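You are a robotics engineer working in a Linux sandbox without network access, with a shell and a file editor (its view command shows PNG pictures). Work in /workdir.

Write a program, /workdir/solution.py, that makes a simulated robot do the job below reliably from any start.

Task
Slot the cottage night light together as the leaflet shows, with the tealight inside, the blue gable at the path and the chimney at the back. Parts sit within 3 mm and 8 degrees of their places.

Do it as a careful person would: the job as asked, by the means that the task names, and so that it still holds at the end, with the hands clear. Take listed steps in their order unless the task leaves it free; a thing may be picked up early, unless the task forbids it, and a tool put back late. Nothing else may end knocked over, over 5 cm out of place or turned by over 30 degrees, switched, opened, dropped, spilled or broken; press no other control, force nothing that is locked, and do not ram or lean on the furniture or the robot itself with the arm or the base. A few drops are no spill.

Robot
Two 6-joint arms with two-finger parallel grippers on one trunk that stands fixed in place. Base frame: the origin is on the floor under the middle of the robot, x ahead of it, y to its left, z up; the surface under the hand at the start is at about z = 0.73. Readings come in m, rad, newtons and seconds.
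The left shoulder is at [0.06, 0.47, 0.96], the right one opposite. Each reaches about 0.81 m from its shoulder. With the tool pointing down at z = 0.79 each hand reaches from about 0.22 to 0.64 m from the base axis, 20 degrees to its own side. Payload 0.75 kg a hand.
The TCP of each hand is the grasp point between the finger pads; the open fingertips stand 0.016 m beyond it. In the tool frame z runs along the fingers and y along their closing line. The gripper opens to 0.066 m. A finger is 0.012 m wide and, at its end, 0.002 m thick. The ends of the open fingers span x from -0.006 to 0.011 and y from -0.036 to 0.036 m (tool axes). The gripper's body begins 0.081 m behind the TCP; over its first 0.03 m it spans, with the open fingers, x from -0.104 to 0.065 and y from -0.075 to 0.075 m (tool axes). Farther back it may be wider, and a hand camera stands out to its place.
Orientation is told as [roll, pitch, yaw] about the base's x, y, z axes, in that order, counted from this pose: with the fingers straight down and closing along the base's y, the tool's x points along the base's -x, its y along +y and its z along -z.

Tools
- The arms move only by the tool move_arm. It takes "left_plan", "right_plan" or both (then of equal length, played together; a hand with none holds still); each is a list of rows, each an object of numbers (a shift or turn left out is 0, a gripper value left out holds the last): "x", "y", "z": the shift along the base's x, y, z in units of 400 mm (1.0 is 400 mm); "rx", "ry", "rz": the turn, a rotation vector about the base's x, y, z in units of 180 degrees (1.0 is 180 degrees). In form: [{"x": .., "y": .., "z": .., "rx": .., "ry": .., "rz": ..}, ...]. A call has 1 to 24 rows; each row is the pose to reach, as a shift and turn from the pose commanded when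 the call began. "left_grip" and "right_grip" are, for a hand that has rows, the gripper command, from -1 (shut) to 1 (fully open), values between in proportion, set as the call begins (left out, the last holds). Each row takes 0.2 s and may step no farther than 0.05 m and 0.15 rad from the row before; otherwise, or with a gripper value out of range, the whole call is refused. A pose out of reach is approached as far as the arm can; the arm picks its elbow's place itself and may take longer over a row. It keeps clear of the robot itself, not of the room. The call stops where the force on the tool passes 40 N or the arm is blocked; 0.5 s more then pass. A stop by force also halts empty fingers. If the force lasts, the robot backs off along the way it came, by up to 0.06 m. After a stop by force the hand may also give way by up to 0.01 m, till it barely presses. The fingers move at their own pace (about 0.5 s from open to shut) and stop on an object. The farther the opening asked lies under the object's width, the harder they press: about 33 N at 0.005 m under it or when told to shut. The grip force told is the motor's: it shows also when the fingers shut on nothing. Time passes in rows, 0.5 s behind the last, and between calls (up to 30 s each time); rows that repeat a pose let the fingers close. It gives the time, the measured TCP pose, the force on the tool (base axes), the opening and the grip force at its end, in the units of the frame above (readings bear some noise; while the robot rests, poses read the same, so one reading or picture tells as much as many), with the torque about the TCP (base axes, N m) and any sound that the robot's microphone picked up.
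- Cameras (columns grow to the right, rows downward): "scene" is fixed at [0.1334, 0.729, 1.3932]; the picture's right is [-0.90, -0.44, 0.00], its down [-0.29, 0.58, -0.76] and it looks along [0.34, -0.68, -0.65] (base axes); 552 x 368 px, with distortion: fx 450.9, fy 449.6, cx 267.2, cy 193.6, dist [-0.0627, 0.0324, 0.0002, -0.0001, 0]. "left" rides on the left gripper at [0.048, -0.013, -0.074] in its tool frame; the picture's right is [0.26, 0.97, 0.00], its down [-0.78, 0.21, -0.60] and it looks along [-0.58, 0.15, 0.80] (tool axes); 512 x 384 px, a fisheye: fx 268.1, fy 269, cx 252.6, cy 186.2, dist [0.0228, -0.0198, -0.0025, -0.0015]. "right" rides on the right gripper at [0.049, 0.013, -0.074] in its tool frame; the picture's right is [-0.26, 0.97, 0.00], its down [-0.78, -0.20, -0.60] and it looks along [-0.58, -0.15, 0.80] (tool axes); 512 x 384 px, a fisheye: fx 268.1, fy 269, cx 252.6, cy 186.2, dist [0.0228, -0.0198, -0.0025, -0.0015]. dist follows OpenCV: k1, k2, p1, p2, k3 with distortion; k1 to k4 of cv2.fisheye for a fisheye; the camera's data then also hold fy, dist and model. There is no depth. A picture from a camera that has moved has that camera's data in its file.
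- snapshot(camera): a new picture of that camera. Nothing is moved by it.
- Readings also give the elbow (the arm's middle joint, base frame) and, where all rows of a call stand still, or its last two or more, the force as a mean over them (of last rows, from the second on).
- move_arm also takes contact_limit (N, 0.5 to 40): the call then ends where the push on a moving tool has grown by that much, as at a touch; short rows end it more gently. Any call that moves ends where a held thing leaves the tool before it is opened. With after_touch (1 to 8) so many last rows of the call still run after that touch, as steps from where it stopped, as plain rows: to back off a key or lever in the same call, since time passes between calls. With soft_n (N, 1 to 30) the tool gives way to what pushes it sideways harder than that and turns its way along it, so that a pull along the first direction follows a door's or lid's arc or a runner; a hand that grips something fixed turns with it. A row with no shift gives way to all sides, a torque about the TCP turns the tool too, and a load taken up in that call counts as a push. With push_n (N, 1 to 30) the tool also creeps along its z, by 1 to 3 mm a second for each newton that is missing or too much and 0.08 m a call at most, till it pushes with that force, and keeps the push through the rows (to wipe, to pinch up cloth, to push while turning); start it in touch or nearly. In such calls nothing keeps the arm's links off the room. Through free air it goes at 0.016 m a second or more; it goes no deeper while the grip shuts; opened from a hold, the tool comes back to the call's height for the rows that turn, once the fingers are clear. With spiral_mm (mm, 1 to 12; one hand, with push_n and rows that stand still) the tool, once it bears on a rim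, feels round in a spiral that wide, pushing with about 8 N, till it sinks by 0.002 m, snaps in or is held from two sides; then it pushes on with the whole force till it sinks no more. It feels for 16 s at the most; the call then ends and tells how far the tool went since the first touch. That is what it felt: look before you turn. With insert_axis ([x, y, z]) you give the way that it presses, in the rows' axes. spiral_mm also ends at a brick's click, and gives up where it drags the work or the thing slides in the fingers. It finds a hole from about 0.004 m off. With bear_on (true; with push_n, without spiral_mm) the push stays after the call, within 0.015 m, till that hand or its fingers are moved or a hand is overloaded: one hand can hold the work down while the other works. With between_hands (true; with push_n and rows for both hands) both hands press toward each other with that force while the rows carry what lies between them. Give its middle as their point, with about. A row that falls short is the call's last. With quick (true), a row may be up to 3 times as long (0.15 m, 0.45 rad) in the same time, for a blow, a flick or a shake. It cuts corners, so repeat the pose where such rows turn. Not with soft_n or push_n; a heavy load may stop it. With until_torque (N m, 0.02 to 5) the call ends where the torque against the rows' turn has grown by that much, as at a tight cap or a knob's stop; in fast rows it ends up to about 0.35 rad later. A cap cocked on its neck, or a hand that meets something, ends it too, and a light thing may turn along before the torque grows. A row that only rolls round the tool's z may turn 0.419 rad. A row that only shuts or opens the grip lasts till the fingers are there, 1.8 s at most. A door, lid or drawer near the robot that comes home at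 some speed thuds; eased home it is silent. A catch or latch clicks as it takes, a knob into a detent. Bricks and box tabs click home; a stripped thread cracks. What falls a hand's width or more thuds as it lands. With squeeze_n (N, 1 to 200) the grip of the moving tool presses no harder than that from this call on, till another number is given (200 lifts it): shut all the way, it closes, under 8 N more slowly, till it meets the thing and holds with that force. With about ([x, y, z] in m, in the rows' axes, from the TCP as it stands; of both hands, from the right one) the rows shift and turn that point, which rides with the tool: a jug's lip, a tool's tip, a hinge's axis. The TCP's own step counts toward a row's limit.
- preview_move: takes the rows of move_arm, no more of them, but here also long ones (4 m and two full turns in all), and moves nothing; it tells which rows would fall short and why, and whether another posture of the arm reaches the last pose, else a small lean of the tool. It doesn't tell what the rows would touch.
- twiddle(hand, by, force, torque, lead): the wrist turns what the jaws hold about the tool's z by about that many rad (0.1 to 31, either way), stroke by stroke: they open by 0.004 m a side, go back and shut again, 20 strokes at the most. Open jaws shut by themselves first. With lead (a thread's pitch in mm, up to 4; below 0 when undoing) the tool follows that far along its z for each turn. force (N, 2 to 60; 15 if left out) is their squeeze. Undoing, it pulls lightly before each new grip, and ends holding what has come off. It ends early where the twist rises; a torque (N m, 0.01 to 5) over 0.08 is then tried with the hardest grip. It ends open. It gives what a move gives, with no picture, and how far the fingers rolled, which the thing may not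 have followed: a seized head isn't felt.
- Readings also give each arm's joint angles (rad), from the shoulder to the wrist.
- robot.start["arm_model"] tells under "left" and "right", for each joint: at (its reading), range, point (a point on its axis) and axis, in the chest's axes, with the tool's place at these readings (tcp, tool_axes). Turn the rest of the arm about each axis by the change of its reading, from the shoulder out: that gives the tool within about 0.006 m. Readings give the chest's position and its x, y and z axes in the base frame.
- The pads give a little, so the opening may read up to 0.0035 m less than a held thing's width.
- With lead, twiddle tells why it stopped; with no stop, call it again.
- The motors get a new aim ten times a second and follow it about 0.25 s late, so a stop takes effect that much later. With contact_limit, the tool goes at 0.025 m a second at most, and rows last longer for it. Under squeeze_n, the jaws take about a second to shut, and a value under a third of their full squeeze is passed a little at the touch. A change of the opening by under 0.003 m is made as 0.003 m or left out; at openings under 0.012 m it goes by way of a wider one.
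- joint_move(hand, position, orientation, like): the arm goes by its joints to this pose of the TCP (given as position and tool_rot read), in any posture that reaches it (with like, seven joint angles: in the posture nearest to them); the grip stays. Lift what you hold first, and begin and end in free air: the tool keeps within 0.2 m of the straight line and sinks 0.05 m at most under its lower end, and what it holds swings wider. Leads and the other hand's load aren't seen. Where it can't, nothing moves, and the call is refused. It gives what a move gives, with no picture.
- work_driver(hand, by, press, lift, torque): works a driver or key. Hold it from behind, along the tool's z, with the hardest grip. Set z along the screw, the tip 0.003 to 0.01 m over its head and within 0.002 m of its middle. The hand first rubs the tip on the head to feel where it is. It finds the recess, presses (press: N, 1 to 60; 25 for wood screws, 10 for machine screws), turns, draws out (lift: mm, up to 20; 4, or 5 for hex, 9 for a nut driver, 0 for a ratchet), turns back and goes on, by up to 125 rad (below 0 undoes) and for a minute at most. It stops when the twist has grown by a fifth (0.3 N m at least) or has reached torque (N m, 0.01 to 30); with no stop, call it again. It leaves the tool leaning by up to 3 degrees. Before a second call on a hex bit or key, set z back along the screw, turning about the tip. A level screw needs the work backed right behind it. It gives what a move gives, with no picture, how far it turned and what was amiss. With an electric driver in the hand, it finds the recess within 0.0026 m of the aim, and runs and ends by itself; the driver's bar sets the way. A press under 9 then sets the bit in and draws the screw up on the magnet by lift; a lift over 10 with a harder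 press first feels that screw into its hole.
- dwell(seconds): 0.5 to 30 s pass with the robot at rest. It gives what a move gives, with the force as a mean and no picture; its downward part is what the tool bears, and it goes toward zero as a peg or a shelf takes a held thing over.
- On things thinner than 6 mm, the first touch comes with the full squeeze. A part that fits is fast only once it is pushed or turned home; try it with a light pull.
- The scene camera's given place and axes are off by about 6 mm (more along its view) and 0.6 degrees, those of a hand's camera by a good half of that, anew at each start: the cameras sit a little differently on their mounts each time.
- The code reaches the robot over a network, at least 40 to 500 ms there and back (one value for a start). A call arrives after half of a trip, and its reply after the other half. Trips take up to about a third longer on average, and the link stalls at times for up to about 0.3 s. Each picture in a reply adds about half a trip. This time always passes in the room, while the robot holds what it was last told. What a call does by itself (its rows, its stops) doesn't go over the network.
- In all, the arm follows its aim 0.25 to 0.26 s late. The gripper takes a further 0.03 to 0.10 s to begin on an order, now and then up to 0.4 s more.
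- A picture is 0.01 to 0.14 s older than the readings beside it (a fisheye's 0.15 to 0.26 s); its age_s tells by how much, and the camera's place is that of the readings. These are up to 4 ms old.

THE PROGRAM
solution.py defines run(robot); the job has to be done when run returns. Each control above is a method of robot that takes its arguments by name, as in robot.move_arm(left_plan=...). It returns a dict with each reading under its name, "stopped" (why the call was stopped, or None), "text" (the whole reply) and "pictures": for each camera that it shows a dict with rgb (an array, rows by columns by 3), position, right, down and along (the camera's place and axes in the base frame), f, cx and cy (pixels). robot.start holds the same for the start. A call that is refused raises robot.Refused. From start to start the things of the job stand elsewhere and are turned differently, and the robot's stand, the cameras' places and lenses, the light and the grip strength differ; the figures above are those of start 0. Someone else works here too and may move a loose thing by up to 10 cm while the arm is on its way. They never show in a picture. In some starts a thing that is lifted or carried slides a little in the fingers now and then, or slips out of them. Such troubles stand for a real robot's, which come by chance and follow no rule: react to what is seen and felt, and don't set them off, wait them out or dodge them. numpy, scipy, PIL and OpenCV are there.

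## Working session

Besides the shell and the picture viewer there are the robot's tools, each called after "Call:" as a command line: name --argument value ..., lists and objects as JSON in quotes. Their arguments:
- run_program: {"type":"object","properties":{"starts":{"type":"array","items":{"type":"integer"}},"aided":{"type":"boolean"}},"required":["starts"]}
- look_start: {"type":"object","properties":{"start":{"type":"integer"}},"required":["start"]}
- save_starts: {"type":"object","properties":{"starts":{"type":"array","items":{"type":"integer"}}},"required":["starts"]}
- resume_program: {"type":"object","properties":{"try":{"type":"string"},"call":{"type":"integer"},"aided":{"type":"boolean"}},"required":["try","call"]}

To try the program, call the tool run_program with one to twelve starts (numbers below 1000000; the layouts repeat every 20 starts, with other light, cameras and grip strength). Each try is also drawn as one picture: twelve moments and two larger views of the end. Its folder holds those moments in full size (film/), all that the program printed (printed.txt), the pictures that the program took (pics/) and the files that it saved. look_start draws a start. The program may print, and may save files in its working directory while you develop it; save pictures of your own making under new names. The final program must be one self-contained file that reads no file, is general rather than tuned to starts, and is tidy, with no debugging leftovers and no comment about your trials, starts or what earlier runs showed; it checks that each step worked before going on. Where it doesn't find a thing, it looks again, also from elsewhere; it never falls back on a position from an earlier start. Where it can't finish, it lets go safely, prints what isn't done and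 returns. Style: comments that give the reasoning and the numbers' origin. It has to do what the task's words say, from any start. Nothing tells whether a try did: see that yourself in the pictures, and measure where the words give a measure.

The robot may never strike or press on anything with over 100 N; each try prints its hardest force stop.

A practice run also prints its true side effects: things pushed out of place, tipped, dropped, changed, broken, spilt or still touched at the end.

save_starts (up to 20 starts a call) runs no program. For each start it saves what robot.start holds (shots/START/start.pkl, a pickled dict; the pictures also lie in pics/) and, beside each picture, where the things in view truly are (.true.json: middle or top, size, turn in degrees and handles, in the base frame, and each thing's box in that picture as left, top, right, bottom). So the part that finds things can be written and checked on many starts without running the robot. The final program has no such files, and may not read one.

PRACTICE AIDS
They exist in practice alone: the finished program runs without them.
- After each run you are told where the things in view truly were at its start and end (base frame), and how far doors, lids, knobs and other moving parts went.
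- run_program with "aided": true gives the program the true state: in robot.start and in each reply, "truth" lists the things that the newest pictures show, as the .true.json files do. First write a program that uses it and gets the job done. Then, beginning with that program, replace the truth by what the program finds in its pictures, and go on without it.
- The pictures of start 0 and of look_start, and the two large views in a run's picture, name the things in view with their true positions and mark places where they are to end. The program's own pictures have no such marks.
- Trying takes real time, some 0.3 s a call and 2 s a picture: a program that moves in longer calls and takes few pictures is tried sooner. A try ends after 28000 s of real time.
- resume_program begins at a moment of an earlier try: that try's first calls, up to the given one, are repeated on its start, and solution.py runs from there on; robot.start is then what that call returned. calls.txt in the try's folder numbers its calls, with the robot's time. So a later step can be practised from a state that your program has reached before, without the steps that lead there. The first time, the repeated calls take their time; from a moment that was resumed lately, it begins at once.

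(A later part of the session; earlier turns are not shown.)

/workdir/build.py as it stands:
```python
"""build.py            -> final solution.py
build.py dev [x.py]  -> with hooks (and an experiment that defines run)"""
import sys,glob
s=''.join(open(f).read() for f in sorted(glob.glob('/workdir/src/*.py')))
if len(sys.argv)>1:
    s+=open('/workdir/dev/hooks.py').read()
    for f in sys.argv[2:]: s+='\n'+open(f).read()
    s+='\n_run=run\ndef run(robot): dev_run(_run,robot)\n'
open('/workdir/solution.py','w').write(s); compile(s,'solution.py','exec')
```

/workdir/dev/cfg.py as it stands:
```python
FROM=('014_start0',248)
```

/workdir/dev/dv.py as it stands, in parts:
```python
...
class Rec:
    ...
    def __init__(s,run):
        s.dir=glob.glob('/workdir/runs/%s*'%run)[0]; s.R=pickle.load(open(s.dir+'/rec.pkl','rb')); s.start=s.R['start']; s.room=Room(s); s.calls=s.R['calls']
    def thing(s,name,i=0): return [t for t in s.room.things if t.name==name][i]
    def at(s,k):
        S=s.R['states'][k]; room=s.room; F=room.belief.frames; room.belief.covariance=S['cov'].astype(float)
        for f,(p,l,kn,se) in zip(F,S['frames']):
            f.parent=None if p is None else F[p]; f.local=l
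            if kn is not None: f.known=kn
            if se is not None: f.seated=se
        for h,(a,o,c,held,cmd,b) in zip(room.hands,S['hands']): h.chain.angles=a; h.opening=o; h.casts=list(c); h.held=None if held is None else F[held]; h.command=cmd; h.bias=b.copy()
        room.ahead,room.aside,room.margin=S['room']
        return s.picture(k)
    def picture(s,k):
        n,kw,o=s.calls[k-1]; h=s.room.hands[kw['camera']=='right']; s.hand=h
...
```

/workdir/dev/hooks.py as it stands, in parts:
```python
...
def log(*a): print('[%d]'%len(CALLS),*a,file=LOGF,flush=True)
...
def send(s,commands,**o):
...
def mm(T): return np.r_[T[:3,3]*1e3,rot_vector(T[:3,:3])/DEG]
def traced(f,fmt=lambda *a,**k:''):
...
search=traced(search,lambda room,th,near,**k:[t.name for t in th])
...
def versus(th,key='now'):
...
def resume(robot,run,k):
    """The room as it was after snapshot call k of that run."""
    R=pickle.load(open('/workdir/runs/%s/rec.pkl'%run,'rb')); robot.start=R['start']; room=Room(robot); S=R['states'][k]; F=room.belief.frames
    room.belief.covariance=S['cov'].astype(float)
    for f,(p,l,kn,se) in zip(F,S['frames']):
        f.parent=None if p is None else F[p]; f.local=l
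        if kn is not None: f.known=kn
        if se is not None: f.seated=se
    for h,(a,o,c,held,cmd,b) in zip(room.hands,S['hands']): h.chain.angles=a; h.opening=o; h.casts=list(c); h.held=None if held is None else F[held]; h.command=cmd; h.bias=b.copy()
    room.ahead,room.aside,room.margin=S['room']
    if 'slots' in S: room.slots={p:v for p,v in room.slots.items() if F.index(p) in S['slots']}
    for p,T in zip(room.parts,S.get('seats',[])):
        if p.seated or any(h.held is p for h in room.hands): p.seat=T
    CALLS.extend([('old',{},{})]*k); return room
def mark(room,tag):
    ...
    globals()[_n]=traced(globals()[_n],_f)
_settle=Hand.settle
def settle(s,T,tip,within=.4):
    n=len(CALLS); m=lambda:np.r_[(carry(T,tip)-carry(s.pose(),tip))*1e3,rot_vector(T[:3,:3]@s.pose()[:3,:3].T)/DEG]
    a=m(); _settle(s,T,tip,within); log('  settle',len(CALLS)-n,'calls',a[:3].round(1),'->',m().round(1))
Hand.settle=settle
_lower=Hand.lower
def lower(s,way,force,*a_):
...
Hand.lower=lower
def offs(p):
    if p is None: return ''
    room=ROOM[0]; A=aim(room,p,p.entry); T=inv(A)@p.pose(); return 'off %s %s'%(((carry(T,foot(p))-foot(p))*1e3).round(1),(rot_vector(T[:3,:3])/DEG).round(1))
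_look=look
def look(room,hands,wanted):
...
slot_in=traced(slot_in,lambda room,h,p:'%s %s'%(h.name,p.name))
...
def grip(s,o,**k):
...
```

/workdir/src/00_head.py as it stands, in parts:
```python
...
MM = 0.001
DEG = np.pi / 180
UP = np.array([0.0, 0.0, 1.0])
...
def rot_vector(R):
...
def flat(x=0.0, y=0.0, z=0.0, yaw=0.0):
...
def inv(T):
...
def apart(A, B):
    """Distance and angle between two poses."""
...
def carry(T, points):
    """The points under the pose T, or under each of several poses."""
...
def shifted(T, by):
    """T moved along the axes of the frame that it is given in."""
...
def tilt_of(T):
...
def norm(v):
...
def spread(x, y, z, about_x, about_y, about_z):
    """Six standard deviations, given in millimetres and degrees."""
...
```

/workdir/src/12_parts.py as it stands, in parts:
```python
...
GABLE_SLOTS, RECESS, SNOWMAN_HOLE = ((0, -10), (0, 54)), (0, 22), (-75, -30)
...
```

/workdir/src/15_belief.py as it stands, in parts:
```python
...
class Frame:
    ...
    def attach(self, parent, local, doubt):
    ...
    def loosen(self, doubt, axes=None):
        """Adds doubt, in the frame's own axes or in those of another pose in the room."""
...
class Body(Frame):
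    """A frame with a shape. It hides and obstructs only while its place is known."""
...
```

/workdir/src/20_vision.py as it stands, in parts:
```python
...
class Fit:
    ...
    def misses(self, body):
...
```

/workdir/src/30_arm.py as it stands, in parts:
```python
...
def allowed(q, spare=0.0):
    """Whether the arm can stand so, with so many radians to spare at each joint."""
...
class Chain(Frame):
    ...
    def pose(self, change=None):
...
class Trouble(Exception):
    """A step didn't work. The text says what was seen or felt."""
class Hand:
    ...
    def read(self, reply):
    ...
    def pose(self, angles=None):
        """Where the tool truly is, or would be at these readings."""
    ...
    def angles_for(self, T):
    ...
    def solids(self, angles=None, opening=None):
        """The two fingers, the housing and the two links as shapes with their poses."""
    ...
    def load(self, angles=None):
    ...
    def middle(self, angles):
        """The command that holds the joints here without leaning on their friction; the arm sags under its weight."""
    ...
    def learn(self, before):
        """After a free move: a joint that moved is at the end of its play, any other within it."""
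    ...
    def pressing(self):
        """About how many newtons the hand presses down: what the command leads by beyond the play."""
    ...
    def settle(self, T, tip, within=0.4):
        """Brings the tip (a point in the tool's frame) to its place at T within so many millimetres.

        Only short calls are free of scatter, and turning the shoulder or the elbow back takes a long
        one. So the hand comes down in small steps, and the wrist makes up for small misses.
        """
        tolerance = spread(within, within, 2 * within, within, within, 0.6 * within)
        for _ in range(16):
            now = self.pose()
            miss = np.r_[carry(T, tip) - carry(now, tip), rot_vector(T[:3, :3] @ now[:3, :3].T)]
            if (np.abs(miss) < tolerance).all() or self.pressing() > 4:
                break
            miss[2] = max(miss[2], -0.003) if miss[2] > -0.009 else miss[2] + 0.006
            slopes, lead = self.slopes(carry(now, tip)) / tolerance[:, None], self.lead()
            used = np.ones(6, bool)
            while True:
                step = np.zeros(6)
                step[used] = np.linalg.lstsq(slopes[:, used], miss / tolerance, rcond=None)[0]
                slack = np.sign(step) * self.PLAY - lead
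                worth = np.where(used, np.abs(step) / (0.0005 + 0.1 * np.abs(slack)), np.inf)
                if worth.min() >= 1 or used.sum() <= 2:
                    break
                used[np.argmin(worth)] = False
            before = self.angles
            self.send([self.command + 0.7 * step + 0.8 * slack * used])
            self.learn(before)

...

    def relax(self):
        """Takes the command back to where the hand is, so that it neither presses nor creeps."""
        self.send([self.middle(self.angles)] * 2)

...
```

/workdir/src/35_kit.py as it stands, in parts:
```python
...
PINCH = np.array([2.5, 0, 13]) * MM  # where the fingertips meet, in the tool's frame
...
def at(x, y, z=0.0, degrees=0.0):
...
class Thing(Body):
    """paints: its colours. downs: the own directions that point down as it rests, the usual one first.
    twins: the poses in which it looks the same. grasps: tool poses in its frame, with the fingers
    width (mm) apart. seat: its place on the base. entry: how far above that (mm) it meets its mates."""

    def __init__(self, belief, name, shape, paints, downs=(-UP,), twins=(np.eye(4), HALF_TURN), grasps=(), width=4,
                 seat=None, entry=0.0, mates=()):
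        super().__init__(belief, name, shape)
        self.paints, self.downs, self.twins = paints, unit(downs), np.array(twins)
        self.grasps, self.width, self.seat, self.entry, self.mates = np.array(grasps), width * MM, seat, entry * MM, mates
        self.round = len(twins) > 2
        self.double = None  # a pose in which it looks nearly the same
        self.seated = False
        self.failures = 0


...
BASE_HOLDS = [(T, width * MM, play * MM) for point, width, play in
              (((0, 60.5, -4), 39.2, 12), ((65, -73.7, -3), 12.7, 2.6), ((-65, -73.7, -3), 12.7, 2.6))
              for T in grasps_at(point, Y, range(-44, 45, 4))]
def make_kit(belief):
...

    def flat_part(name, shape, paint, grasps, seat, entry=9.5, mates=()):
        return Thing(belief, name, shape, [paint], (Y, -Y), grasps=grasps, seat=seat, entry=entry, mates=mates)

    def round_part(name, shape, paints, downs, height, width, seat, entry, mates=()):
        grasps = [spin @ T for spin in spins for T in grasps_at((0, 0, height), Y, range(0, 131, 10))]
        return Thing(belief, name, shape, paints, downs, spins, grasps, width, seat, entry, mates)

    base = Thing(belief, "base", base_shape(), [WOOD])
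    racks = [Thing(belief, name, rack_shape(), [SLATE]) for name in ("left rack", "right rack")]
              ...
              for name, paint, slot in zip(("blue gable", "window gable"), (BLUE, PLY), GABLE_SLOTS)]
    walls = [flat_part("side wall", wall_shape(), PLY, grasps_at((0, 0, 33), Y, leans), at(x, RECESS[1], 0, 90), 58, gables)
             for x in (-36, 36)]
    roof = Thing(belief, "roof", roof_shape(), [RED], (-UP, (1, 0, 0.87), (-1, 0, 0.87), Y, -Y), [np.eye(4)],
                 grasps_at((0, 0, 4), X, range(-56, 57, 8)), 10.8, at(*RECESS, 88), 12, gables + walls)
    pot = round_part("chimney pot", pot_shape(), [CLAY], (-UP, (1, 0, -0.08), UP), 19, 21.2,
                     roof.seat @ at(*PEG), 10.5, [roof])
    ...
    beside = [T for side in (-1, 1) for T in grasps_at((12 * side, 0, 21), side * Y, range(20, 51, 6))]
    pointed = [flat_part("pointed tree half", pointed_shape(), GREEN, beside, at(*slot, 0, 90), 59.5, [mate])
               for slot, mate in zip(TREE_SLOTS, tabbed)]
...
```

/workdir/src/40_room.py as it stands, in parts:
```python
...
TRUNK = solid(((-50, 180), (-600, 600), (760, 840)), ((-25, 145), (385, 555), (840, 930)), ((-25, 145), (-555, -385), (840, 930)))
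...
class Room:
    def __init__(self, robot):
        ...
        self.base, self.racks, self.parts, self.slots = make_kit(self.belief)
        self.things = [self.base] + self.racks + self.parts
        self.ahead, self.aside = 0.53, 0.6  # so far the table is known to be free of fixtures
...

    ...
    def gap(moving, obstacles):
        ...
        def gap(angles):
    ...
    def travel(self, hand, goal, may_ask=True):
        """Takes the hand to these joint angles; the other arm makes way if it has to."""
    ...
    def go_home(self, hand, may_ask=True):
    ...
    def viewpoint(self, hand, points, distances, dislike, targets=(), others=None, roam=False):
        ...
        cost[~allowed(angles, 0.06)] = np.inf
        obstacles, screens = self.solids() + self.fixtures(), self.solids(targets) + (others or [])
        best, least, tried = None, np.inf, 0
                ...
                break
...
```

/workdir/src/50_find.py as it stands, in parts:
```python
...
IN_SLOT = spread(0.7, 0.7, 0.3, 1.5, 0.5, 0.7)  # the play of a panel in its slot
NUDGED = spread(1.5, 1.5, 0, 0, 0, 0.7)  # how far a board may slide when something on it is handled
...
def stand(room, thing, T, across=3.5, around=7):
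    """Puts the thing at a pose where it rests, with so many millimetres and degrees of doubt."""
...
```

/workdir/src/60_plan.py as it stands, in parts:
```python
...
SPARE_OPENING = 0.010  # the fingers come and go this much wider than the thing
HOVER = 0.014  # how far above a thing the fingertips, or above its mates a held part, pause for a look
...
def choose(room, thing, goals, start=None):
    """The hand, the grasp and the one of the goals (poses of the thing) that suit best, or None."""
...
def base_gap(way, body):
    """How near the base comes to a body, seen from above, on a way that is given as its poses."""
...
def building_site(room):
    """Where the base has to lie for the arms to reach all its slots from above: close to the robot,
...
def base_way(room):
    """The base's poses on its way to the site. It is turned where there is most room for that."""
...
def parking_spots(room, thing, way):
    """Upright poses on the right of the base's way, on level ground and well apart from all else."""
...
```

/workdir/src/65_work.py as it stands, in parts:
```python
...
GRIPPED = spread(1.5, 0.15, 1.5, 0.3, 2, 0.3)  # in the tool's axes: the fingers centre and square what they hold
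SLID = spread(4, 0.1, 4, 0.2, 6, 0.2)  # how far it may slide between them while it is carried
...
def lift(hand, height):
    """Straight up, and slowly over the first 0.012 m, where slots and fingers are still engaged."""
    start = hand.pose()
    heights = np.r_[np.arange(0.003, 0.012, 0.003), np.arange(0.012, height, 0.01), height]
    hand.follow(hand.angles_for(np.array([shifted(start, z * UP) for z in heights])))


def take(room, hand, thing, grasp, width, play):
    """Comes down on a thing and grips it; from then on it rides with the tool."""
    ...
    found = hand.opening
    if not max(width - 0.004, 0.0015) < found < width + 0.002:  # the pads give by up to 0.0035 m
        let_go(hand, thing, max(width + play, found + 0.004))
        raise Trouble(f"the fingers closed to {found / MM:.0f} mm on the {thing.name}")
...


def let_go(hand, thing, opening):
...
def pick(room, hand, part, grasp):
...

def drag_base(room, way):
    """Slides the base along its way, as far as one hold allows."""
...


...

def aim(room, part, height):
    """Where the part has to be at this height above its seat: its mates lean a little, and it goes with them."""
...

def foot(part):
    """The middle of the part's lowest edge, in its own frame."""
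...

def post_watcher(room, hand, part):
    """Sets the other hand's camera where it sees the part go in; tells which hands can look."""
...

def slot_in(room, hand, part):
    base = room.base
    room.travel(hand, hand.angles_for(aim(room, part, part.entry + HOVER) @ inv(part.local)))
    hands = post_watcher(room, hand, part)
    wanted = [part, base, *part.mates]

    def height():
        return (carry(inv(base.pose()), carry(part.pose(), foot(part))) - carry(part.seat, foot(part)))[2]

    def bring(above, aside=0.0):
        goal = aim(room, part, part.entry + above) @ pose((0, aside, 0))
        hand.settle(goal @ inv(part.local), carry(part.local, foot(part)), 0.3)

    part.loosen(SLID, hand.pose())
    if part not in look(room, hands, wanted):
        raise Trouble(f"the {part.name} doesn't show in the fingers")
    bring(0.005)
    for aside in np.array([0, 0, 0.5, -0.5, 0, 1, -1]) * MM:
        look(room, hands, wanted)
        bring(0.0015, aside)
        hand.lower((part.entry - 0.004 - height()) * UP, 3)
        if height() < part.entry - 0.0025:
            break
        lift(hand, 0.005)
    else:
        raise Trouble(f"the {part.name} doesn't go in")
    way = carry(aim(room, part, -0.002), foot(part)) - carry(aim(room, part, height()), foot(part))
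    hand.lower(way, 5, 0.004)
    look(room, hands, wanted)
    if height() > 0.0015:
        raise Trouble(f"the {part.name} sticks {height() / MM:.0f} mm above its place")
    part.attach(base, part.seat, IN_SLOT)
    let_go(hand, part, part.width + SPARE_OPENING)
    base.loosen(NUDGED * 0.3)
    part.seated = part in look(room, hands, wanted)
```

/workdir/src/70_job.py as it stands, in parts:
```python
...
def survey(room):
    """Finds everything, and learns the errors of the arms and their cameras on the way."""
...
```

```bash
cd /workdir; sed -i 's/tolerance = spread(within, within, 2 \* within, within, within, 0.6 \* within)/tolerance = spread(within, within, 2.5 * within, within, within, 0.8 * within)/; s/for _ in range(16):/for _ in range(12):/' src/30_arm.py; sed -i 's/foot(part)), 0.3)/foot(part)), 0.5)/; s/bring(0.0015, aside)/bring(0.002, aside)/' src/65_work.py
echo "FROM=('014_start0',319); UPTO=14" > dev/cfg.py; python build.py dev dev/cfg.py dev/x5.py
cat > dev/lg.sh <<'EOF'
#!/bin/bash
# lg.sh run [pattern] : compact log
grep -vE 'hints|grip [1-9]|come_down  |settle|MARK|^ |Traceback' /workdir/runs/$1*/log.txt | grep -E "${2:-.}" | sed 's/  */ /g; s/ sd \[.*//; s/\[ /[/g; s/ \]/]/g' | cut -c1-${W:-150}
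EOF
chmod +x dev/lg.sh
```

```text
(no output)
```

Call:
resume_program --try "014_start0" --call 319 --aided true

```text
start 0: the program ran to its end; ended at 670 s after 127 calls; force stops 0; side effects: cottage wall2 is still touched; picture: runs/017_start0/film.png
truly, at the start (base frame, m): cottage base middle [0.483, -0.01, 0.738], turned -95.0 degrees; door gable middle [0.476, 0.388, 0.783], turned -78.0 degrees; side wall panel middle [0.41, 0.374, 0.76], turned -78.0 degrees; tabbed tree half middle [0.348, 0.36, 0.769], turned -78.0 degrees; picket fence middle [0.288, 0.348, 0.753], turned -78.0 degrees; window gable middle [0.501, 0.27, 0.783], turned -78.0 degrees; side wall panel middle [0.435, 0.256, 0.76], turned -78.0 degrees; tabbed tree half middle [0.373, 0.243, 0.769], turned -78.0 degrees; picket fence middle [0.313, 0.23, 0.753], turned -78.0 degrees; pointed tree half middle [0.443, -0.36, 0.769], turned -91.0 degrees; pointed tree half middle [0.508, -0.361, 0.769], turned -91.0 degrees; battery tealight middle [0.464, -0.259, 0.762], turned -98.0 degrees; cottage roof middle [0.583, -0.396, 0.772], turned -73.0 degrees; chimney pot middle [0.596, -0.224, 0.743], turned 88.0 degrees; snowman figure middle [0.432, -0.471, 0.755], turned -146.0 degrees; roof board middle [0.415, -0.284, 0.736], turned -91.0 degrees
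truly, at the end (base frame, m): cottage base middle [0.338, 0.047, 0.738], turned 0.0 degrees; door gable middle [0.338, 0.036, 0.785], turned 0.0 degrees; side wall panel middle [0.301, 0.068, 0.772], turned -90.0 degrees; tabbed tree half middle [0.348, 0.361, 0.769], turned -78.0 degrees; picket fence middle [0.288, 0.348, 0.753], turned -78.0 degrees; window gable middle [0.337, 0.1, 0.785], turned 0.0 degrees; side wall panel middle [0.373, 0.071, 0.798], turned -89.0 degrees; tabbed tree half middle [0.373, 0.243, 0.769], turned -78.0 degrees; picket fence middle [0.313, 0.23, 0.753], turned -78.0 degrees; pointed tree half middle [0.443, -0.36, 0.769], turned -91.0 degrees; battery tealight middle [0.338, 0.069, 0.756], turned -129.0 degrees; cottage roof middle [0.659, -0.413, 0.766], turned -77.0 degrees; chimney pot middle [0.596, -0.224, 0.743], turned 88.0 degrees; snowman figure middle [0.432, -0.471, 0.755], turned -146.0 degrees; roof board middle [0.415, -0.284, 0.736], turned -91.0 degrees; wall board middle [0.393, 0.309, 0.736], turned -78.0 degrees
Traceback (most recent call last):
  File "solution.py", line 2021, in dev_run
    try: body(r)
         ~~~~^^^
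  File "solution.py", line 2090, in run
    pick(room,h,p,G); slot_in(room,h,p); log(versus(p),'|',versus(room.base)); mark(room,p.name)
                      ~~~~~~~^^^^^^^^^^
  File "solution.py", line 2004, in g
    try: r=f(*a,**k)
           ~^^^^^^^^
  File "solution.py", line 1923, in slot_in
    raise Trouble(f"the {part.name} sticks {height() / MM:.0f} mm above its place")
<run_path>.Trouble: the side wall sticks 26 mm above its place
```

```bash
cd /workdir; dev/lg.sh 017
```

```text
[319] > come_down left side wall lean 1
[323] fit001 ok side w 0.92(96) chi 0.4
[331] grip 0.0 -> 2.8 moved [0. 0.4 -0.1]
[332] > slot_in left side wall
[340] fit002 ok side w 0.90(276) base 0.66(479) blue g 0.86(167) window 0.83(177) chi 41.1
[340] look off [0.2 -1.4 12.4] [-0.1 -0.5 -0.3]
[351] fit003 ok side w 0.89(263) base 0.69(480) blue g 0.88(161) window 0.86(173) chi 6.0
[351] look off [0.4 0.3 5.5] [-0.2 0.1 0.1]
[367] lower 6.4 in 4 calls: [-0.19 0.1 -7.29] press 0.1 off [-0.1 0.2 -4.8] [-0. 0. -0.1]
[383] lower 55.2 in 16 calls: [-0.83 1.74 -53.53] press 4.5 off [-1.6 -0.5 -58.4] [0.2 -0.5 -0.2]
[387] fit004 ok side w 0.68(211) base 0.60(386) chi 4.6
[387] look off [-1.2 -1. -58.1] [0.1 -0.4 -0.2]
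[394] fit005 ok side w 0.72(216) base 0.67(460) blue g 0.81(168) window 0.82(227) chi 36.9
[394] look off [-0.6 -0.2 -58.] [0.3 -0.2 -0.1]
[394] < slot_in 7.2s
[394] side wall off [1.1 4.6 1.3] yaw 0.9 tilt 0.4/0 | base off [0.8 5.6 1.3] yaw 1.0 tilt 0.1/0
[395] > come_down left side wall lean 1
[399] fit006 ok side w 0.96(94) chi 0.3
[408] grip 0.0 -> 2.8 moved [0. 0.4 -0.2]
[409] > slot_in left side wall
[419] fit007 ok side w 0.87(318) base 0.86(572) blue g 0.75(256) window 0.87(232) chi 24.1
[419] look off [-0.1 -3.9 10.8] [-0.5 0.2 -0.5]
[428] fit008 ok side w 0.87(319) base 0.82(568) blue g 0.78(260) window 0.84(241) chi 6.8
[428] look off [-0. 0.1 4.1] [0. -0.1 0.2]
[433] lower 6.2 in 2 calls: [-1.46 1.46 -6.46] press 0.2 off [-1.6 -1.4 -4.2] [-0.1 0.1 0.1]
[442] lower 55.8 in 9 calls: [1.67 0.34 -27.79] press 6.7 off [-1.8 0.5 -32.] [0.3 -0.1 0.1]
[446] fit009 ok side w 0.87(234) base 0.87(525) chi 7.7
[446] look off [-1.7 0.2 -31.8] [0.3 -0.1 0.2]
[446] < slot_in TROUBLE the side wall sticks 26 mm above its place
<run_path>.Trouble: the side wall sticks 26 mm above its place
[446] cpu 21.619886735 wall 196.00308394432068
```

View /workdir/runs/017_start0/f002.jpg

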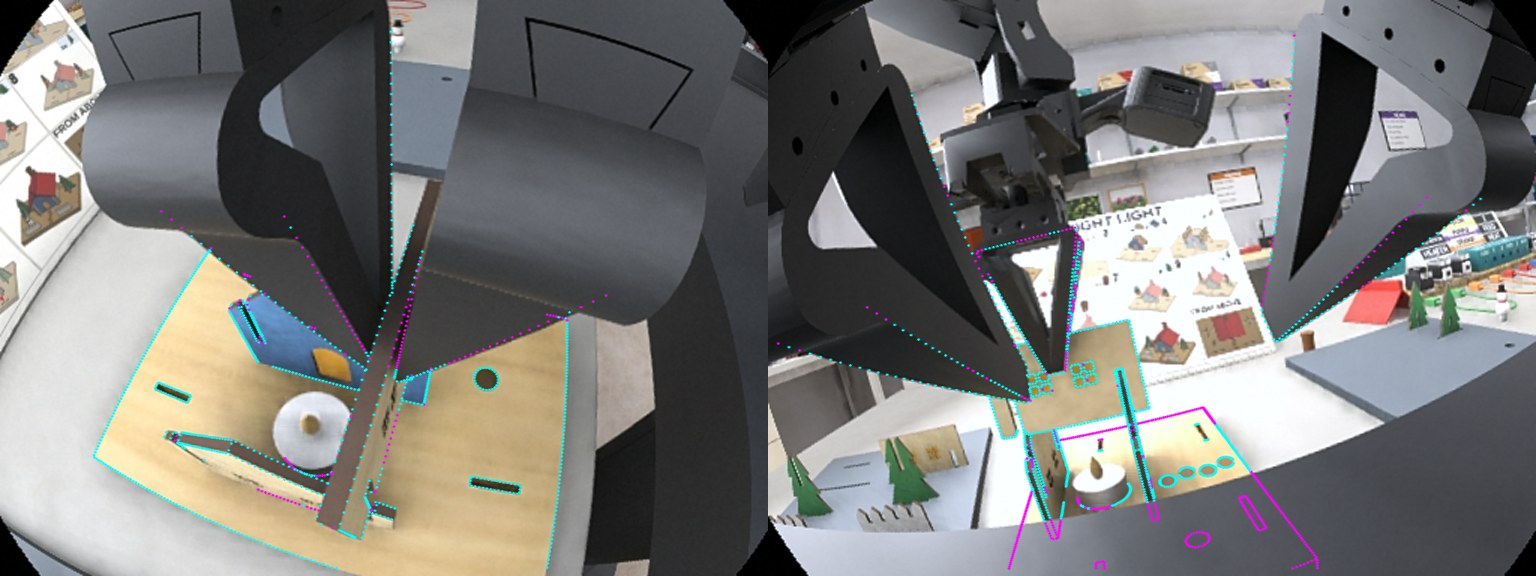

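```bash
cd /workdir; python - <<'EOF'
p='src/30_arm.py'; s=open(p).read()
a=s.index('    def settle('); b=s.index('    def relax(')
s=s[:a]+'''    def settle(self, T, tip, within=0.5, force=4):
        """Brings the tip (a point in the tool's frame) to its place at T within so many millimetres, but
        stops when it presses down with that force.

        Only short calls are free of scatter, and turning the shoulder or the elbow back takes a long
        one. So the hand comes down in small steps, and the wrist makes up for small misses.
        """
        tolerance, tries = spread(within, within, 2.5 * within, within, within, 0.8 * within), 8
        while tries and self.pressing() < force:
            now, lead, touching = self.pose(), self.lead(), self.pressing() > 2
            miss = np.r_[carry(T, tip) - carry(now, tip), rot_vector(T[:3, :3] @ now[:3, :3].T)]
            if (np.abs(miss) < tolerance).all():
                break
            slopes, push = self.slopes(carry(now, tip)), 0
            tries -= touching or miss[2] > -tolerance[2]
            if touching and miss[2] < 0:
                # A command that merely lay lower would also press outward, so 1.5 N more are asked as torques.
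                push, miss[2] = -1.5 * slopes[2] / self.GAINS, 0
            miss[2] = max(miss[2], -0.004)
            used = np.ones(6, bool)
            while True:
                step = np.zeros(6)
                step[used] = np.linalg.lstsq(slopes[:, used] / tolerance[:, None], miss / tolerance, rcond=None)[0]
                slack = np.sign(step) * self.PLAY - lead
                worth = np.where(used, np.abs(step) / (0.0005 + 0.1 * np.abs(slack)), np.inf)
                if worth.min() >= 1 or used.sum() <= 2:
                    break
                used[np.argmin(worth)] = False
            before = self.angles
            self.send([self.command + 0.7 * step + 0.8 * slack * used + push])
            if (self.pose() - now)[2, 3] < 0.4 * miss[2] < 0:
                self.learn(before)

'''+s[b:]
open(p,'w').write(s)

p='src/35_kit.py'; s=open(p).read()
s=s.replace('''entry: how far above that (mm) it meets its mates."""''','''gates: the heights above that (mm) at which it
    has to find its way into a hole or onto its mates."""''')
s=s.replace("seat=None, entry=0.0, mates=()):","seat=None, gates=(0,), mates=()):")
s=s.replace("self.grasps, self.width, self.seat, self.entry, self.mates = np.array(grasps), width * MM, seat, entry * MM, mates",
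 "self.grasps, self.width, self.seat, self.mates = np.array(grasps), width * MM, seat, mates\n        self.gates, self.entry = np.multiply(gates, MM), gates[0] * MM")
s=s.replace("seat, entry=9.5, mates=()):","seat, gates=(9.5,), mates=()):").replace("seat=seat, entry=entry, mates=mates","seat=seat, gates=gates, mates=mates")
s=s.replace("grasps, width, seat, entry, mates)","grasps, width, seat, (entry,), mates)")
s=s.replace(", 58, gables)",", (58, 26), gables)").replace("at(*RECESS, 88), 12,","at(*RECESS, 88), (12,),").replace(", 59.5, [mate])",", (59.5, 30), [mate])")
open(p,'w').write(s)

p='src/40_room.py'; s=open(p).read()
s=s.replace('''        self.things = [self.base]''','''        self.trunk = Body(self.belief, "trunk", TRUNK)
        self.trunk.known = True
        self.things = [self.base]''')
s=s.replace("self.solids(targets) + (others or [])","self.solids(targets) + [(TRUNK, np.eye(4))] + (others or [])")
open(p,'w').write(s)

p='src/65_work.py'; s=open(p).read()
a=s.index('def slot_in(')
s=s[:a]+'''def slot_in(room, hand, part):
    base = room.base
    room.travel(hand, hand.angles_for(aim(room, part, part.entry + HOVER) @ inv(part.local)))
    hands = post_watcher(room, hand, part)

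    def height():
        return (carry(inv(base.pose()) @ part.pose(), foot(part)) - carry(part.seat, foot(part)))[2]

    def bring(level, aside=(0, 0), force=4):
        goal = aim(room, part, level) @ at(*aside)
        hand.settle(goal @ inv(part.local), carry(part.local, foot(part)), force=force)

    def watch(doubt):
        """A look, after allowing for what a touch may have shifted."""
        part.loosen(doubt, hand.pose())
        base.loosen(0.3 * NUDGED)
        for mate in part.mates:
            mate.loosen(0.5 * IN_SLOT)
        if part not in look(room, hands, [part, base, *part.mates]):
            raise Trouble(f"the {part.name} doesn't show in the fingers")

    watch(SLID)
    for gate in part.gates:
        bring(gate + 0.005)
        for aside in PECKS:
            watch(0.5 * GRIPPED)
            bring(gate + 0.002, aside)
            bring(gate - 0.005, aside)
            if height() < gate - 0.003:
                break
            lift(hand, gate + 0.005 - height())
        else:
            raise Trouble(f"the {part.name} doesn't go in")
    bring(-0.003, force=5)
    watch(GRIPPED)
    if height() > 0.0015:
        raise Trouble(f"the {part.name} sticks {height() / MM:.0f} mm above its place")
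    part.attach(base, part.seat, IN_SLOT)
    let_go(hand, part, part.width + SPARE_OPENING)
    base.loosen(0.3 * NUDGED)
    for mate in part.mates:
        mate.loosen(0.5 * IN_SLOT)
    part.seated = part in look(room, hands, [part, base, *part.mates])
'''
s=s.replace('''def aim(room''','''# The lead-ins of tabs and slots forgive about 1.4 mm. Where that isn't enough, these offsets are tried in turn.
PECKS = [(0, 0), (0, 0), (0.7, 0.7), (-0.7, -0.7), (0.7, -0.7), (-0.7, 0.7), (0, 1.5), (0, -1.5)]


def aim(room''',1)
s=s.replace("heights = np.r_[np.arange(0.003, 0.012, 0.003), np.arange(0.012, height, 0.01), height]","heights = np.unique(np.minimum(np.r_[0.003, 0.006, 0.009, np.arange(0.012, height + 0.01, 0.01)], height))")
open(p,'w').write(s)

p='dev/hooks.py'; s=open(p).read()
a=s.index("_settle=Hand.settle"); b=s.index("def offs(p)")
s=s[:a]+'''_settle=Hand.settle
def settle(s,T,tip,within=.5,force=4):
    n=len(CALLS); m=lambda:np.r_[(carry(T,tip)-carry(s.pose(),tip))*1e3,rot_vector(T[:3,:3]@s.pose()[:3,:3].T)/DEG]
    a=m(); _settle(s,T,tip,within,force); log('  settle' if not s.held or s.pressing()<force else '  pressed',len(CALLS)-n,'calls',a[:3].round(1),'->',m().round(1),'p%.1f'%s.pressing())
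Hand.settle=settle
'''+s[b:]
s=s.replace("A=aim(room,p,p.entry); T=inv(A)@p.pose();","z=(inv(room.base.pose())@p.pose())[2,3]-p.seat[2,3]; T=inv(shifted(aim(room,p,z),-z*UP))@p.pose();")
s=s.replace("room.belief.covariance=S['cov'].astype(float)","room.belief.covariance=np.pad(S['cov'].astype(float),(0,6*len(F)-len(S['cov'])))")
open(p,'w').write(s)
p='dev/dv.py'; s=open(p).read()
s=s.replace("room.belief.covariance=S['cov'].astype(float)","room.belief.covariance=np.pad(S['cov'].astype(float),(0,6*len(F)-len(S['cov'])))")
s=s.replace("        return s.picture(k)\n","        if 'slots' in S: room.slots={p:v for p,v in s.slots.items() if F.index(p) in S['slots']}\n        for p,T in zip(room.parts,S.get('seats',[])): p.seat=T\n        return s.picture(k)\n").replace("s.calls=s.R['calls']\n","s.calls=s.R['calls']; s.slots=dict(s.room.slots)\n")
open(p,'w').write(s)
EOF
echo "FROM=('017_start0',395); UPTO=14" > dev/cfg.py; python build.py dev dev/cfg.py dev/x5.py; grep -n "hand.lower\|\.lower(" src/*.py
```

```text
(no output)
```

Call:
resume_program --try "017_start0" --call 395 --aided true

```text
start 0: the program ran to its end; ended at 716 s after 96 calls; force stops 0; side effects: none; picture: runs/018_start0/film.png
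truly, at the start (base frame, m): cottage base middle [0.483, -0.01, 0.738], turned -95.0 degrees; door gable middle [0.476, 0.388, 0.783], turned -78.0 degrees; side wall panel middle [0.41, 0.374, 0.76], turned -78.0 degrees; tabbed tree half middle [0.348, 0.36, 0.769], turned -78.0 degrees; picket fence middle [0.288, 0.348, 0.753], turned -78.0 degrees; window gable middle [0.501, 0.27, 0.783], turned -78.0 degrees; side wall panel middle [0.435, 0.256, 0.76], turned -78.0 degrees; tabbed tree half middle [0.373, 0.243, 0.769], turned -78.0 degrees; picket fence middle [0.313, 0.23, 0.753], turned -78.0 degrees; pointed tree half middle [0.443, -0.36, 0.769], turned -91.0 degrees; pointed tree half middle [0.508, -0.361, 0.769], turned -91.0 degrees; battery tealight middle [0.464, -0.259, 0.762], turned -98.0 degrees; cottage roof middle [0.583, -0.396, 0.772], turned -73.0 degrees; chimney pot middle [0.596, -0.224, 0.743], turned 88.0 degrees; snowman figure middle [0.432, -0.471, 0.755], turned -146.0 degrees; roof board middle [0.415, -0.284, 0.736], turned -91.0 degrees
truly, at the end (base frame, m): cottage base middle [0.338, 0.047, 0.738], turned 0.0 degrees; door gable middle [0.338, 0.037, 0.785], turned 0.0 degrees; side wall panel middle [0.301, 0.069, 0.772], turned -90.0 degrees; tabbed tree half middle [0.348, 0.36, 0.769], turned -78.0 degrees; picket fence middle [0.288, 0.348, 0.753], turned -78.0 degrees; window gable middle [0.337, 0.101, 0.785], turned 0.0 degrees; side wall panel middle [0.373, 0.069, 0.772], turned -90.0 degrees; tabbed tree half middle [0.373, 0.243, 0.769], turned -78.0 degrees; picket fence middle [0.313, 0.23, 0.753], turned -78.0 degrees; pointed tree half middle [0.443, -0.36, 0.769], turned -91.0 degrees; pointed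 tree half middle [0.508, -0.361, 0.769], turned -91.0 degrees; battery tealight middle [0.338, 0.069, 0.756], turned -129.0 degrees; cottage roof middle [0.508, -0.148, 0.772], turned -72.0 degrees; chimney pot middle [0.596, -0.224, 0.743], turned 88.0 degrees; snowman figure middle [0.432, -0.471, 0.755], turned -146.0 degrees; cottage night light leaflet middle [0.721, 0.028, 0.863], turned -88.0 degrees
1:] * rest, **options)
    ~~~~~~~~~^^^^^^^^^^^^^^^^^^^^^^^^^^^^^^^^^^^^^^^^^^^^
  File "solution.py", line 2005, in send
    a=s.angles; c0=s.command; r=_send(s,commands,**o); MOVES.append((s.name,len(CALLS),a,c0,np.array(commands),s.angles,s.opening,o,s.bias.copy())); return r
                                ~~~~~^^^^^^^^^^^^^^^^
  File "solution.py", line 996, in send
    raise Trouble(f"the {self.name} arm was stopped: {reply['stopped']}")
<run_path>.Trouble: the right arm was stopped: stopped in row 13 (right hand): the held thing left the tool; the commanded pose is now the measured one
```

```bash
cd /workdir; dev/lg.sh 018
```

```text
[395] > come_down left side wall lean 1
[399] fit001 ok side w 0.95(94) chi 0.5
[407] grip 0.0 -> 2.8 moved [-0.2 0.3 -0.2]
[408] > slot_in left side wall
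[415] fit002 ok side w 0.91(230) base 0.87(564) blue g 0.78(242) window 0.95(173) chi 6.9
[415] look off [1.1 -3.5 72.1] [-0.1 -0. -0.7]
[423] fit003 ok side w 0.91(224) base 0.87(563) blue g 0.79(246) window 0.94(186) chi 3.3
[423] look off [0.1 0.1 63.2] [-0.1 0.1 -0.1]
[439] fit004 ok side w 0.90(218) base 0.87(496) blue g 0.81(178) window 0.94(218) chi 2.2
[439] look off [0.6 -0.4 30.3] [-0.1 -0.3 -0.1]
[456] pressed 11 calls [-0.1 -0. -24.2] -> [-0.4 0.2 -3. 0. -0. -0.1] p5.1
[460] fit005 ok side w 0.72(222) base 0.89(424) blue g 0.75(155) window 0.95(234) chi 3.0
[460] look off [0.2 0. 0.] [-0.3 -0. 0.1]
[467] fit006 ok side w 0.66(234) base 0.88(522) blue g 0.85(216) window 0.94(224) chi 3.3
[467] look off [0.4 0.6 -0.] [0.8 -0. 0.2]
[467] < slot_in 11.6s
[467] side wall off [1.7 5.8 1.4] yaw 1.2 tilt 0.8/0 | base off [1.2 5.7 1.4] yaw 1.0 tilt 0.1/0
[468] > come_down right roof lean 24
[475] fit007 ok roof 0.95(202) chi 7.5
[487] grip 0.0 -> 10.9 moved [0.3 0.1 -0.1]
[488] > slot_in right roof
[490] STOPPED stopped in row 13 (right hand): the held thing left the tool; the commanded pose is now the measured one
[491] < slot_in TROUBLE the right arm was stopped: stopped in row 13 (right hand): the held thing left the tool; the commanded pose is now the measure
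<run_path>.Trouble: the right arm was stopped: stopped in row 13 (right hand): the held thing left the tool; the commanded pose is now the measured on
[491] cpu 14.761322984 wall 127.29875040054321
```

```bash
cd /workdir; python dev/rc.py 018 485 491; python - <<'EOF'
import pickle
R=pickle.load(open('/workdir/runs/018_start0/rec.pkl','rb')); print(R['calls'][489][2]['text'][:900])
EOF
ls runs/018_start0/film
```

```text
485 r 1 [ 657.1 -414.   789.9] [ -0.1 -21.   15.1] F [0.7 1.3 2.1] T [ -8. -14.   3.] o 20.6 g 0.1  
486 r 2 [ 657.5 -414.2  789.6] [ -0.2 -21.2  15.2] F [ 7.8  0.9 -1.1] T [ 7. 22. -1.] o 20.6 g 0.0  
487 r 4 [ 657.2 -414.2  789.6] [ -0.2 -21.   15.2] F [0.2 0.3 0.4] T [ -6. -13.   4.] o 10.9 g 33.1 -1.0 
488 r 7 [ 656.2 -414.2  816.8] [  0.  -20.6  15.4] F [ 2.1  0.6 -6.7] T [  8. -23.  -6.] o 10.9 g 32.7  
489 l 13 [332.8 353.1 984.6] [-2.  -0.8 -2. ] F [ 7.8 -2.8  1.4] T [-17. -23.   0.] o 13.6 g 0.0  
490 r 24 [ 551.7 -128.2  935.1] [  0.2 -20.6  55.4] F [-5.2 -3.6 -1.8] T [ 13. -15.  -7.] o 0.0 g 26.3  stopped in row 13 (right hand): the held thing left the tool; the commanded pose is now the measured one
491 r 0 [ 552.6 -128.7  935.4] [ -0.1 -20.6  55.5] F [ 1.9  0.1 -0.5] T [ 4. 15.  0.] o 0.0 g 25.7  
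time_s: 715.4
left_position: [0.332, 0.3535, 0.9841]
left_tool_rot: [-0.033, -0.012, -0.03]
left_contact_force: [1.0, 0.6, 1.1]
left_wrist_torque: [0.01, 0.2, 0.01]
left_opening: 0.0136
left_grasp_force: 0.1
left_joint angles: [0.386, -0.187, 0.0, 2.035, 0.028, 1.271, 0.347]
left_elbow: [0.0618, 0.4691, 1.2661]
right_position: [0.5517, -0.1282, 0.9351]
right_tool_rot: [0.003, -0.36, 0.967]
right_contact_force: [-5.2, -3.6, -1.8]
right_wrist_torque: [0.13, -0.15, -0.07]
right_opening: 0.0
right_grasp_force: 26.3
right_joint angles: [0.56, 0.684, 0.0, 0.995, 0.157, 1.138, -0.452]
right_elbow: [0.26, -0.3449, 1.155]
right joints allow a turn about the tool's z of: [3.491, -2.618]
chest position: [-0.0002, 0.0001, 0.9601]
chest axes: [[1.0, 0.0, 0.0], [0.0, 1.0, 0.0], [0.0, 0.0, 1.0]]
stopped in row 13 (right hand): the held thing left the tool; the commanded pose is now the measured one
00_514s.png
01_543s.png
02_543s.png
03_572s.png
04_604s.png
05_604s.png
06_636s.png
07_636s.png
08_670s.png
09_706s.png
10_706s.png
11_716s.png
```

View /workdir/runs/018_start0/film.png

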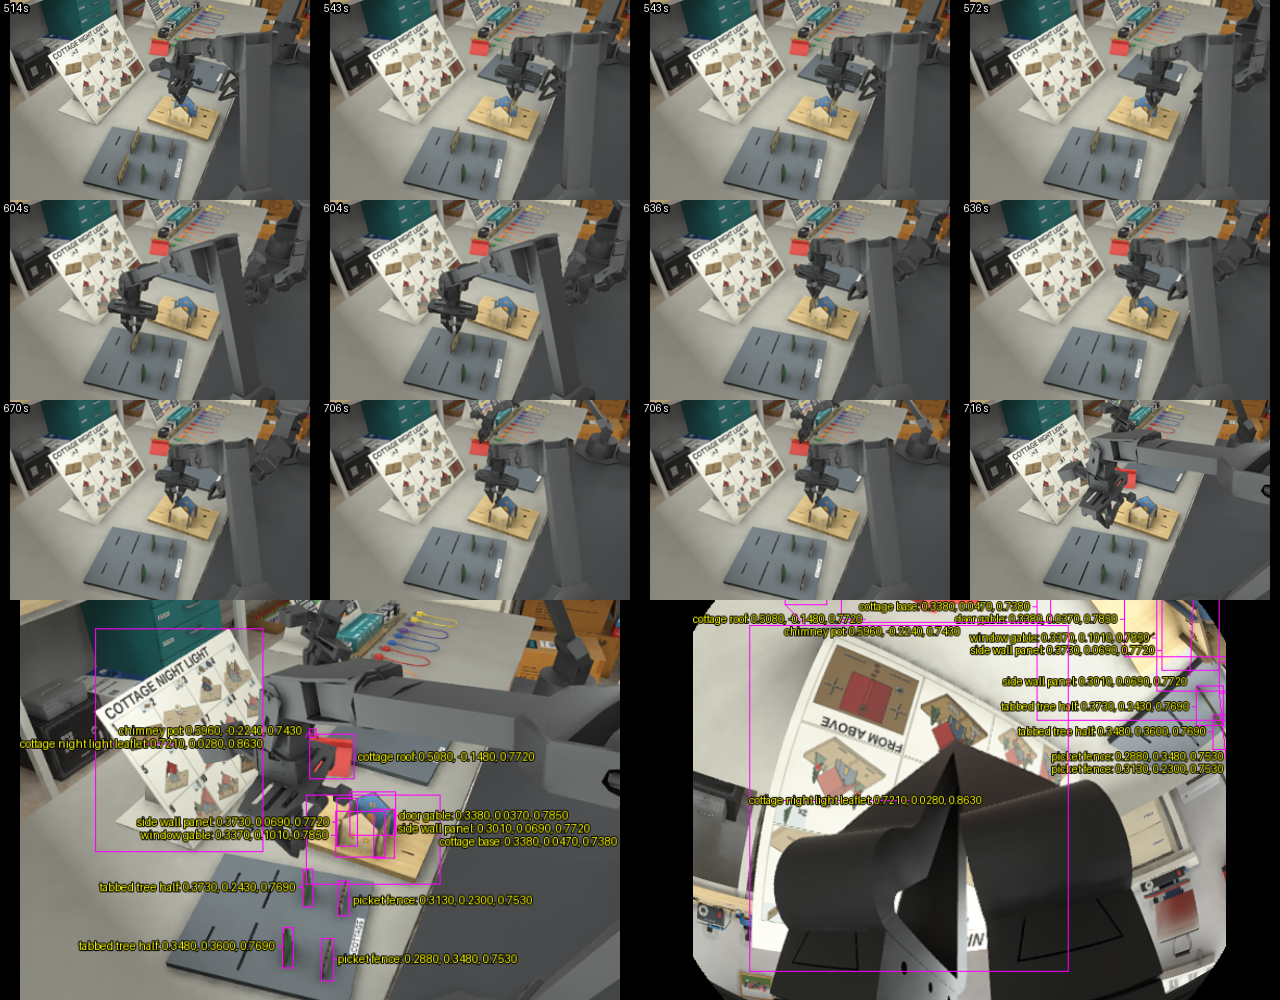

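```bash
cd /workdir; python - <<'EOF'
p='src/65_work.py'; s=open(p).read()
s=s.replace('''def drag_base(room''','''def set_down(room, hand, part, goal):
    room.travel(hand, hand.angles_for(shifted(goal, 0.025 * UP) @ inv(part.local)))
    part.loosen(SLID, hand.pose())
    if part not in look(room, [hand], [part]):
        raise Trouble(f"the {part.name} doesn't show in the fingers")
    for height in (0.006, -0.006):
        hand.settle(shifted(goal, height * UP) @ inv(part.local), carry(part.local, part.shape.middle), 1, force=2.5)
    stand(room, part, shifted(goal, (part.pose() - goal)[:3, 3] * (1, 1, 0)), 2, 3)
    let_go(hand, part, part.width + SPARE_OPENING)


def drag_base(room''')
s=s.replace('''    part.seated = part in look(room, hands, [part, base, *part.mates])
''','''    if part not in look(room, hands, [part, base, *part.mates]):
        part.known = False
        raise Trouble(f"the {part.name} didn't stay in its place")
    part.seated = in_place(room, part)
''')
s=s.replace('''def post_watcher(''','''def in_place(room, part):
    """Well within the 3 mm and 8 degrees that are allowed."""
    T = inv(room.base.pose() @ part.seat) @ part.pose()
    angle = tilt_of(T) if part.round else norm(rot_vector(T[:3, :3]))
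    return norm(carry(T, part.shape.middle) - part.shape.middle) < 0.0025 and angle < 6 * DEG


def post_watcher(''')
s=s.replace('''        if part not in look(room, hands, [part, base, *part.mates]):
            raise Trouble(f"the {part.name} doesn't show in the fingers")

''','''        seen = look(room, hands, [part, base, *part.mates])
        base.known = base in seen
        if not base.known or part not in seen:
            raise Trouble(f"the {part.name if base.known else base.name} doesn't show where it should")

''')
open(p,'w').write(s)

p='src/70_job.py'; s=open(p).read()
s+='''

def find_again(room, thing):
    """Looks for a thing that has gone from its place; a panel in a rack may have gone with the rack."""
    if thing in room.slots and thing.failures < 2:
        thing = room.slots[thing][0]
    room.slots.pop(thing, None)
    search(room, [thing], thing.middle(), fallen=True)


def park(room, part, way):
    """Takes a part to a free spot, if it can be to one from which it can go on to its seat."""
    spots, seats = parking_spots(room, part, way), building_site(room) @ part.seat @ part.twins
    turns = part.twins if part.round else [flat(yaw=angle) for angle in np.arange(24) * 15 * DEG]
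    for first in range(0, len(spots), 4):
        goals = [spot @ turn for spot in spots[first:first + 4] for turn in turns]
        goals = [T for T in goals if part.round or choose(room, part, seats, T)]
        plan = choose(room, part, goals)
        if plan:
            hand, grasp, k = plan
            pick(room, hand, part, grasp)
            return set_down(room, hand, part, goals[k])
    raise Trouble(f"no way to move the {part.name}")


def bring_base(room):
    """One step toward having the base at its site."""
    way = base_way(room)
    for part in room.parts:
        if part.known and not part.seated and part not in room.slots and base_gap(way, part).min() < 0.02:
            return park(room, part, way)
    drag_base(room, way)


def next_step(room, part):
    """Does what is needed next to get this part into its place."""
    base = room.base
    distance, angle = apart(base.pose(), building_site(room))
    holder = next((hand for hand in room.hands if hand.held), None)
    lost = [thing for thing in room.things if not thing.known and thing is not (holder and holder.held)]
    if lost:
        find_again(room, lost[0])
    elif holder and holder.held is part and distance < 0.015:
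        slot_in(room, holder, part)
    elif holder:
        set_down(room, holder, holder.held, parking_spots(room, holder.held, base.pose()[None])[0])
    elif distance > 0.012 or angle > 5 * DEG:
        bring_base(room)
    else:
        plan = choose(room, part, base.pose() @ part.seat @ part.twins)
        if plan is None:
            return park(room, part, base.pose()[None])
        hand, grasp, k = plan
        part.seat = part.seat @ part.twins[k]
        pick(room, hand, part, grasp)


def recover(room):
    """After a step went wrong: notes what has been dropped, and draws the hands up out of whatever they are in."""
    for hand in room.hands:
        part = hand.held
        if part and not holds(hand, part.width):
            part.attach(room.table, inv(room.table.pose()) @ part.pose(), np.zeros(6))
            part.known, hand.held = False, None
        if not hand.held:
            hand.grip(max(hand.opening, 0.012))
        for height in np.arange(0, 0.1, 0.01):
            angles = hand.angles_for(shifted(hand.pose(), height * UP))
            if room.gap(hand.solids(angles) + hand.load(angles), room.solids()) > 0.008 or not allowed(angles):
                break
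        if height:
            lift(hand, height)


def build(room):
    for part in room.parts:
        for _ in range(14):
            try:
                next_step(room, part)
            except Trouble as trouble:
                print(f"{part.name}: {trouble}")
                part.failures += 1
                recover(room)
            if part.seated or part.failures > 4:
                break
        if not part.seated:
            return
'''
open(p,'w').write(s)

p='src/65_work.py'; s=open(p).read()
s=s.replace('''    if not max(width - 0.004, 0.0015) < found < width + 0.002:  # the pads give by up to 0.0035 m
''','''    if not holds(hand, width) or found > width + 0.002:
''')
s=s.replace('''def take(room''','''def holds(hand, width):
    """The pads give by up to 0.0035 m; plywood of 0.004 m reads as about 0.003 m."""
    return hand.opening > max(width - 0.004, 0.0015)


def take(room''')
open(p,'w').write(s)
p='dev/hooks.py'; s=open(p).read()
s+='''
_next=next_step
def next_step(room,part):
    if not any(h.held for h in room.hands): mark(room,'step '+part.name)
    _next(room,part)
    if part.seated: log('SEATED',versus(part),'|',versus(room.base))
for _n in ('park','set_down','find_again'): globals()[_n]=traced(globals()[_n],lambda room,*a:' '.join(x.name for x in a if hasattr(x,'name')))
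_slot_in=slot_in
def slot_in(room,hand,part):
    FIRST[0]=(hand,part,part.local); _slot_in(room,hand,part)
FIRST=[None]; _look2=look
def look(room,hands,wanted):
    r=_look2(room,hands,wanted)
    if FIRST[0]:
        h,p,L=FIRST[0]; FIRST[0]=None; P=carry(inv(L),PINCH); log('  SLIDE',p.name,((carry(p.local,P)-PINCH)*1e3).round(1),(rot_vector(p.local[:3,:3]@L[:3,:3].T)/DEG).round(1))
    return r
'''
open(p,'w').write(s)
EOF
cat > dev/x5.py <<'EOF'
def run(robot):
    if FROM: room=resume(robot,*FROM)
    else: room=Room(robot); survey(room)
    room.parts_all=room.parts
    for part in room.parts[:UPTO]:
        for _ in range(14):
            if part.seated or part.failures > 4: break
            try: next_step(room, part)
            except Trouble as trouble:
                log('FAILED',part.name,trouble); part.failures += 1; recover(room)
        if not part.seated: print('gave up at',part.name); break
    for h in room.hands: room.go_home(h)
EOF
echo "FROM=('018_start0',468); UPTO=14" > dev/cfg.py; python build.py dev dev/cfg.py dev/x5.py
```

```text
(no output)
```

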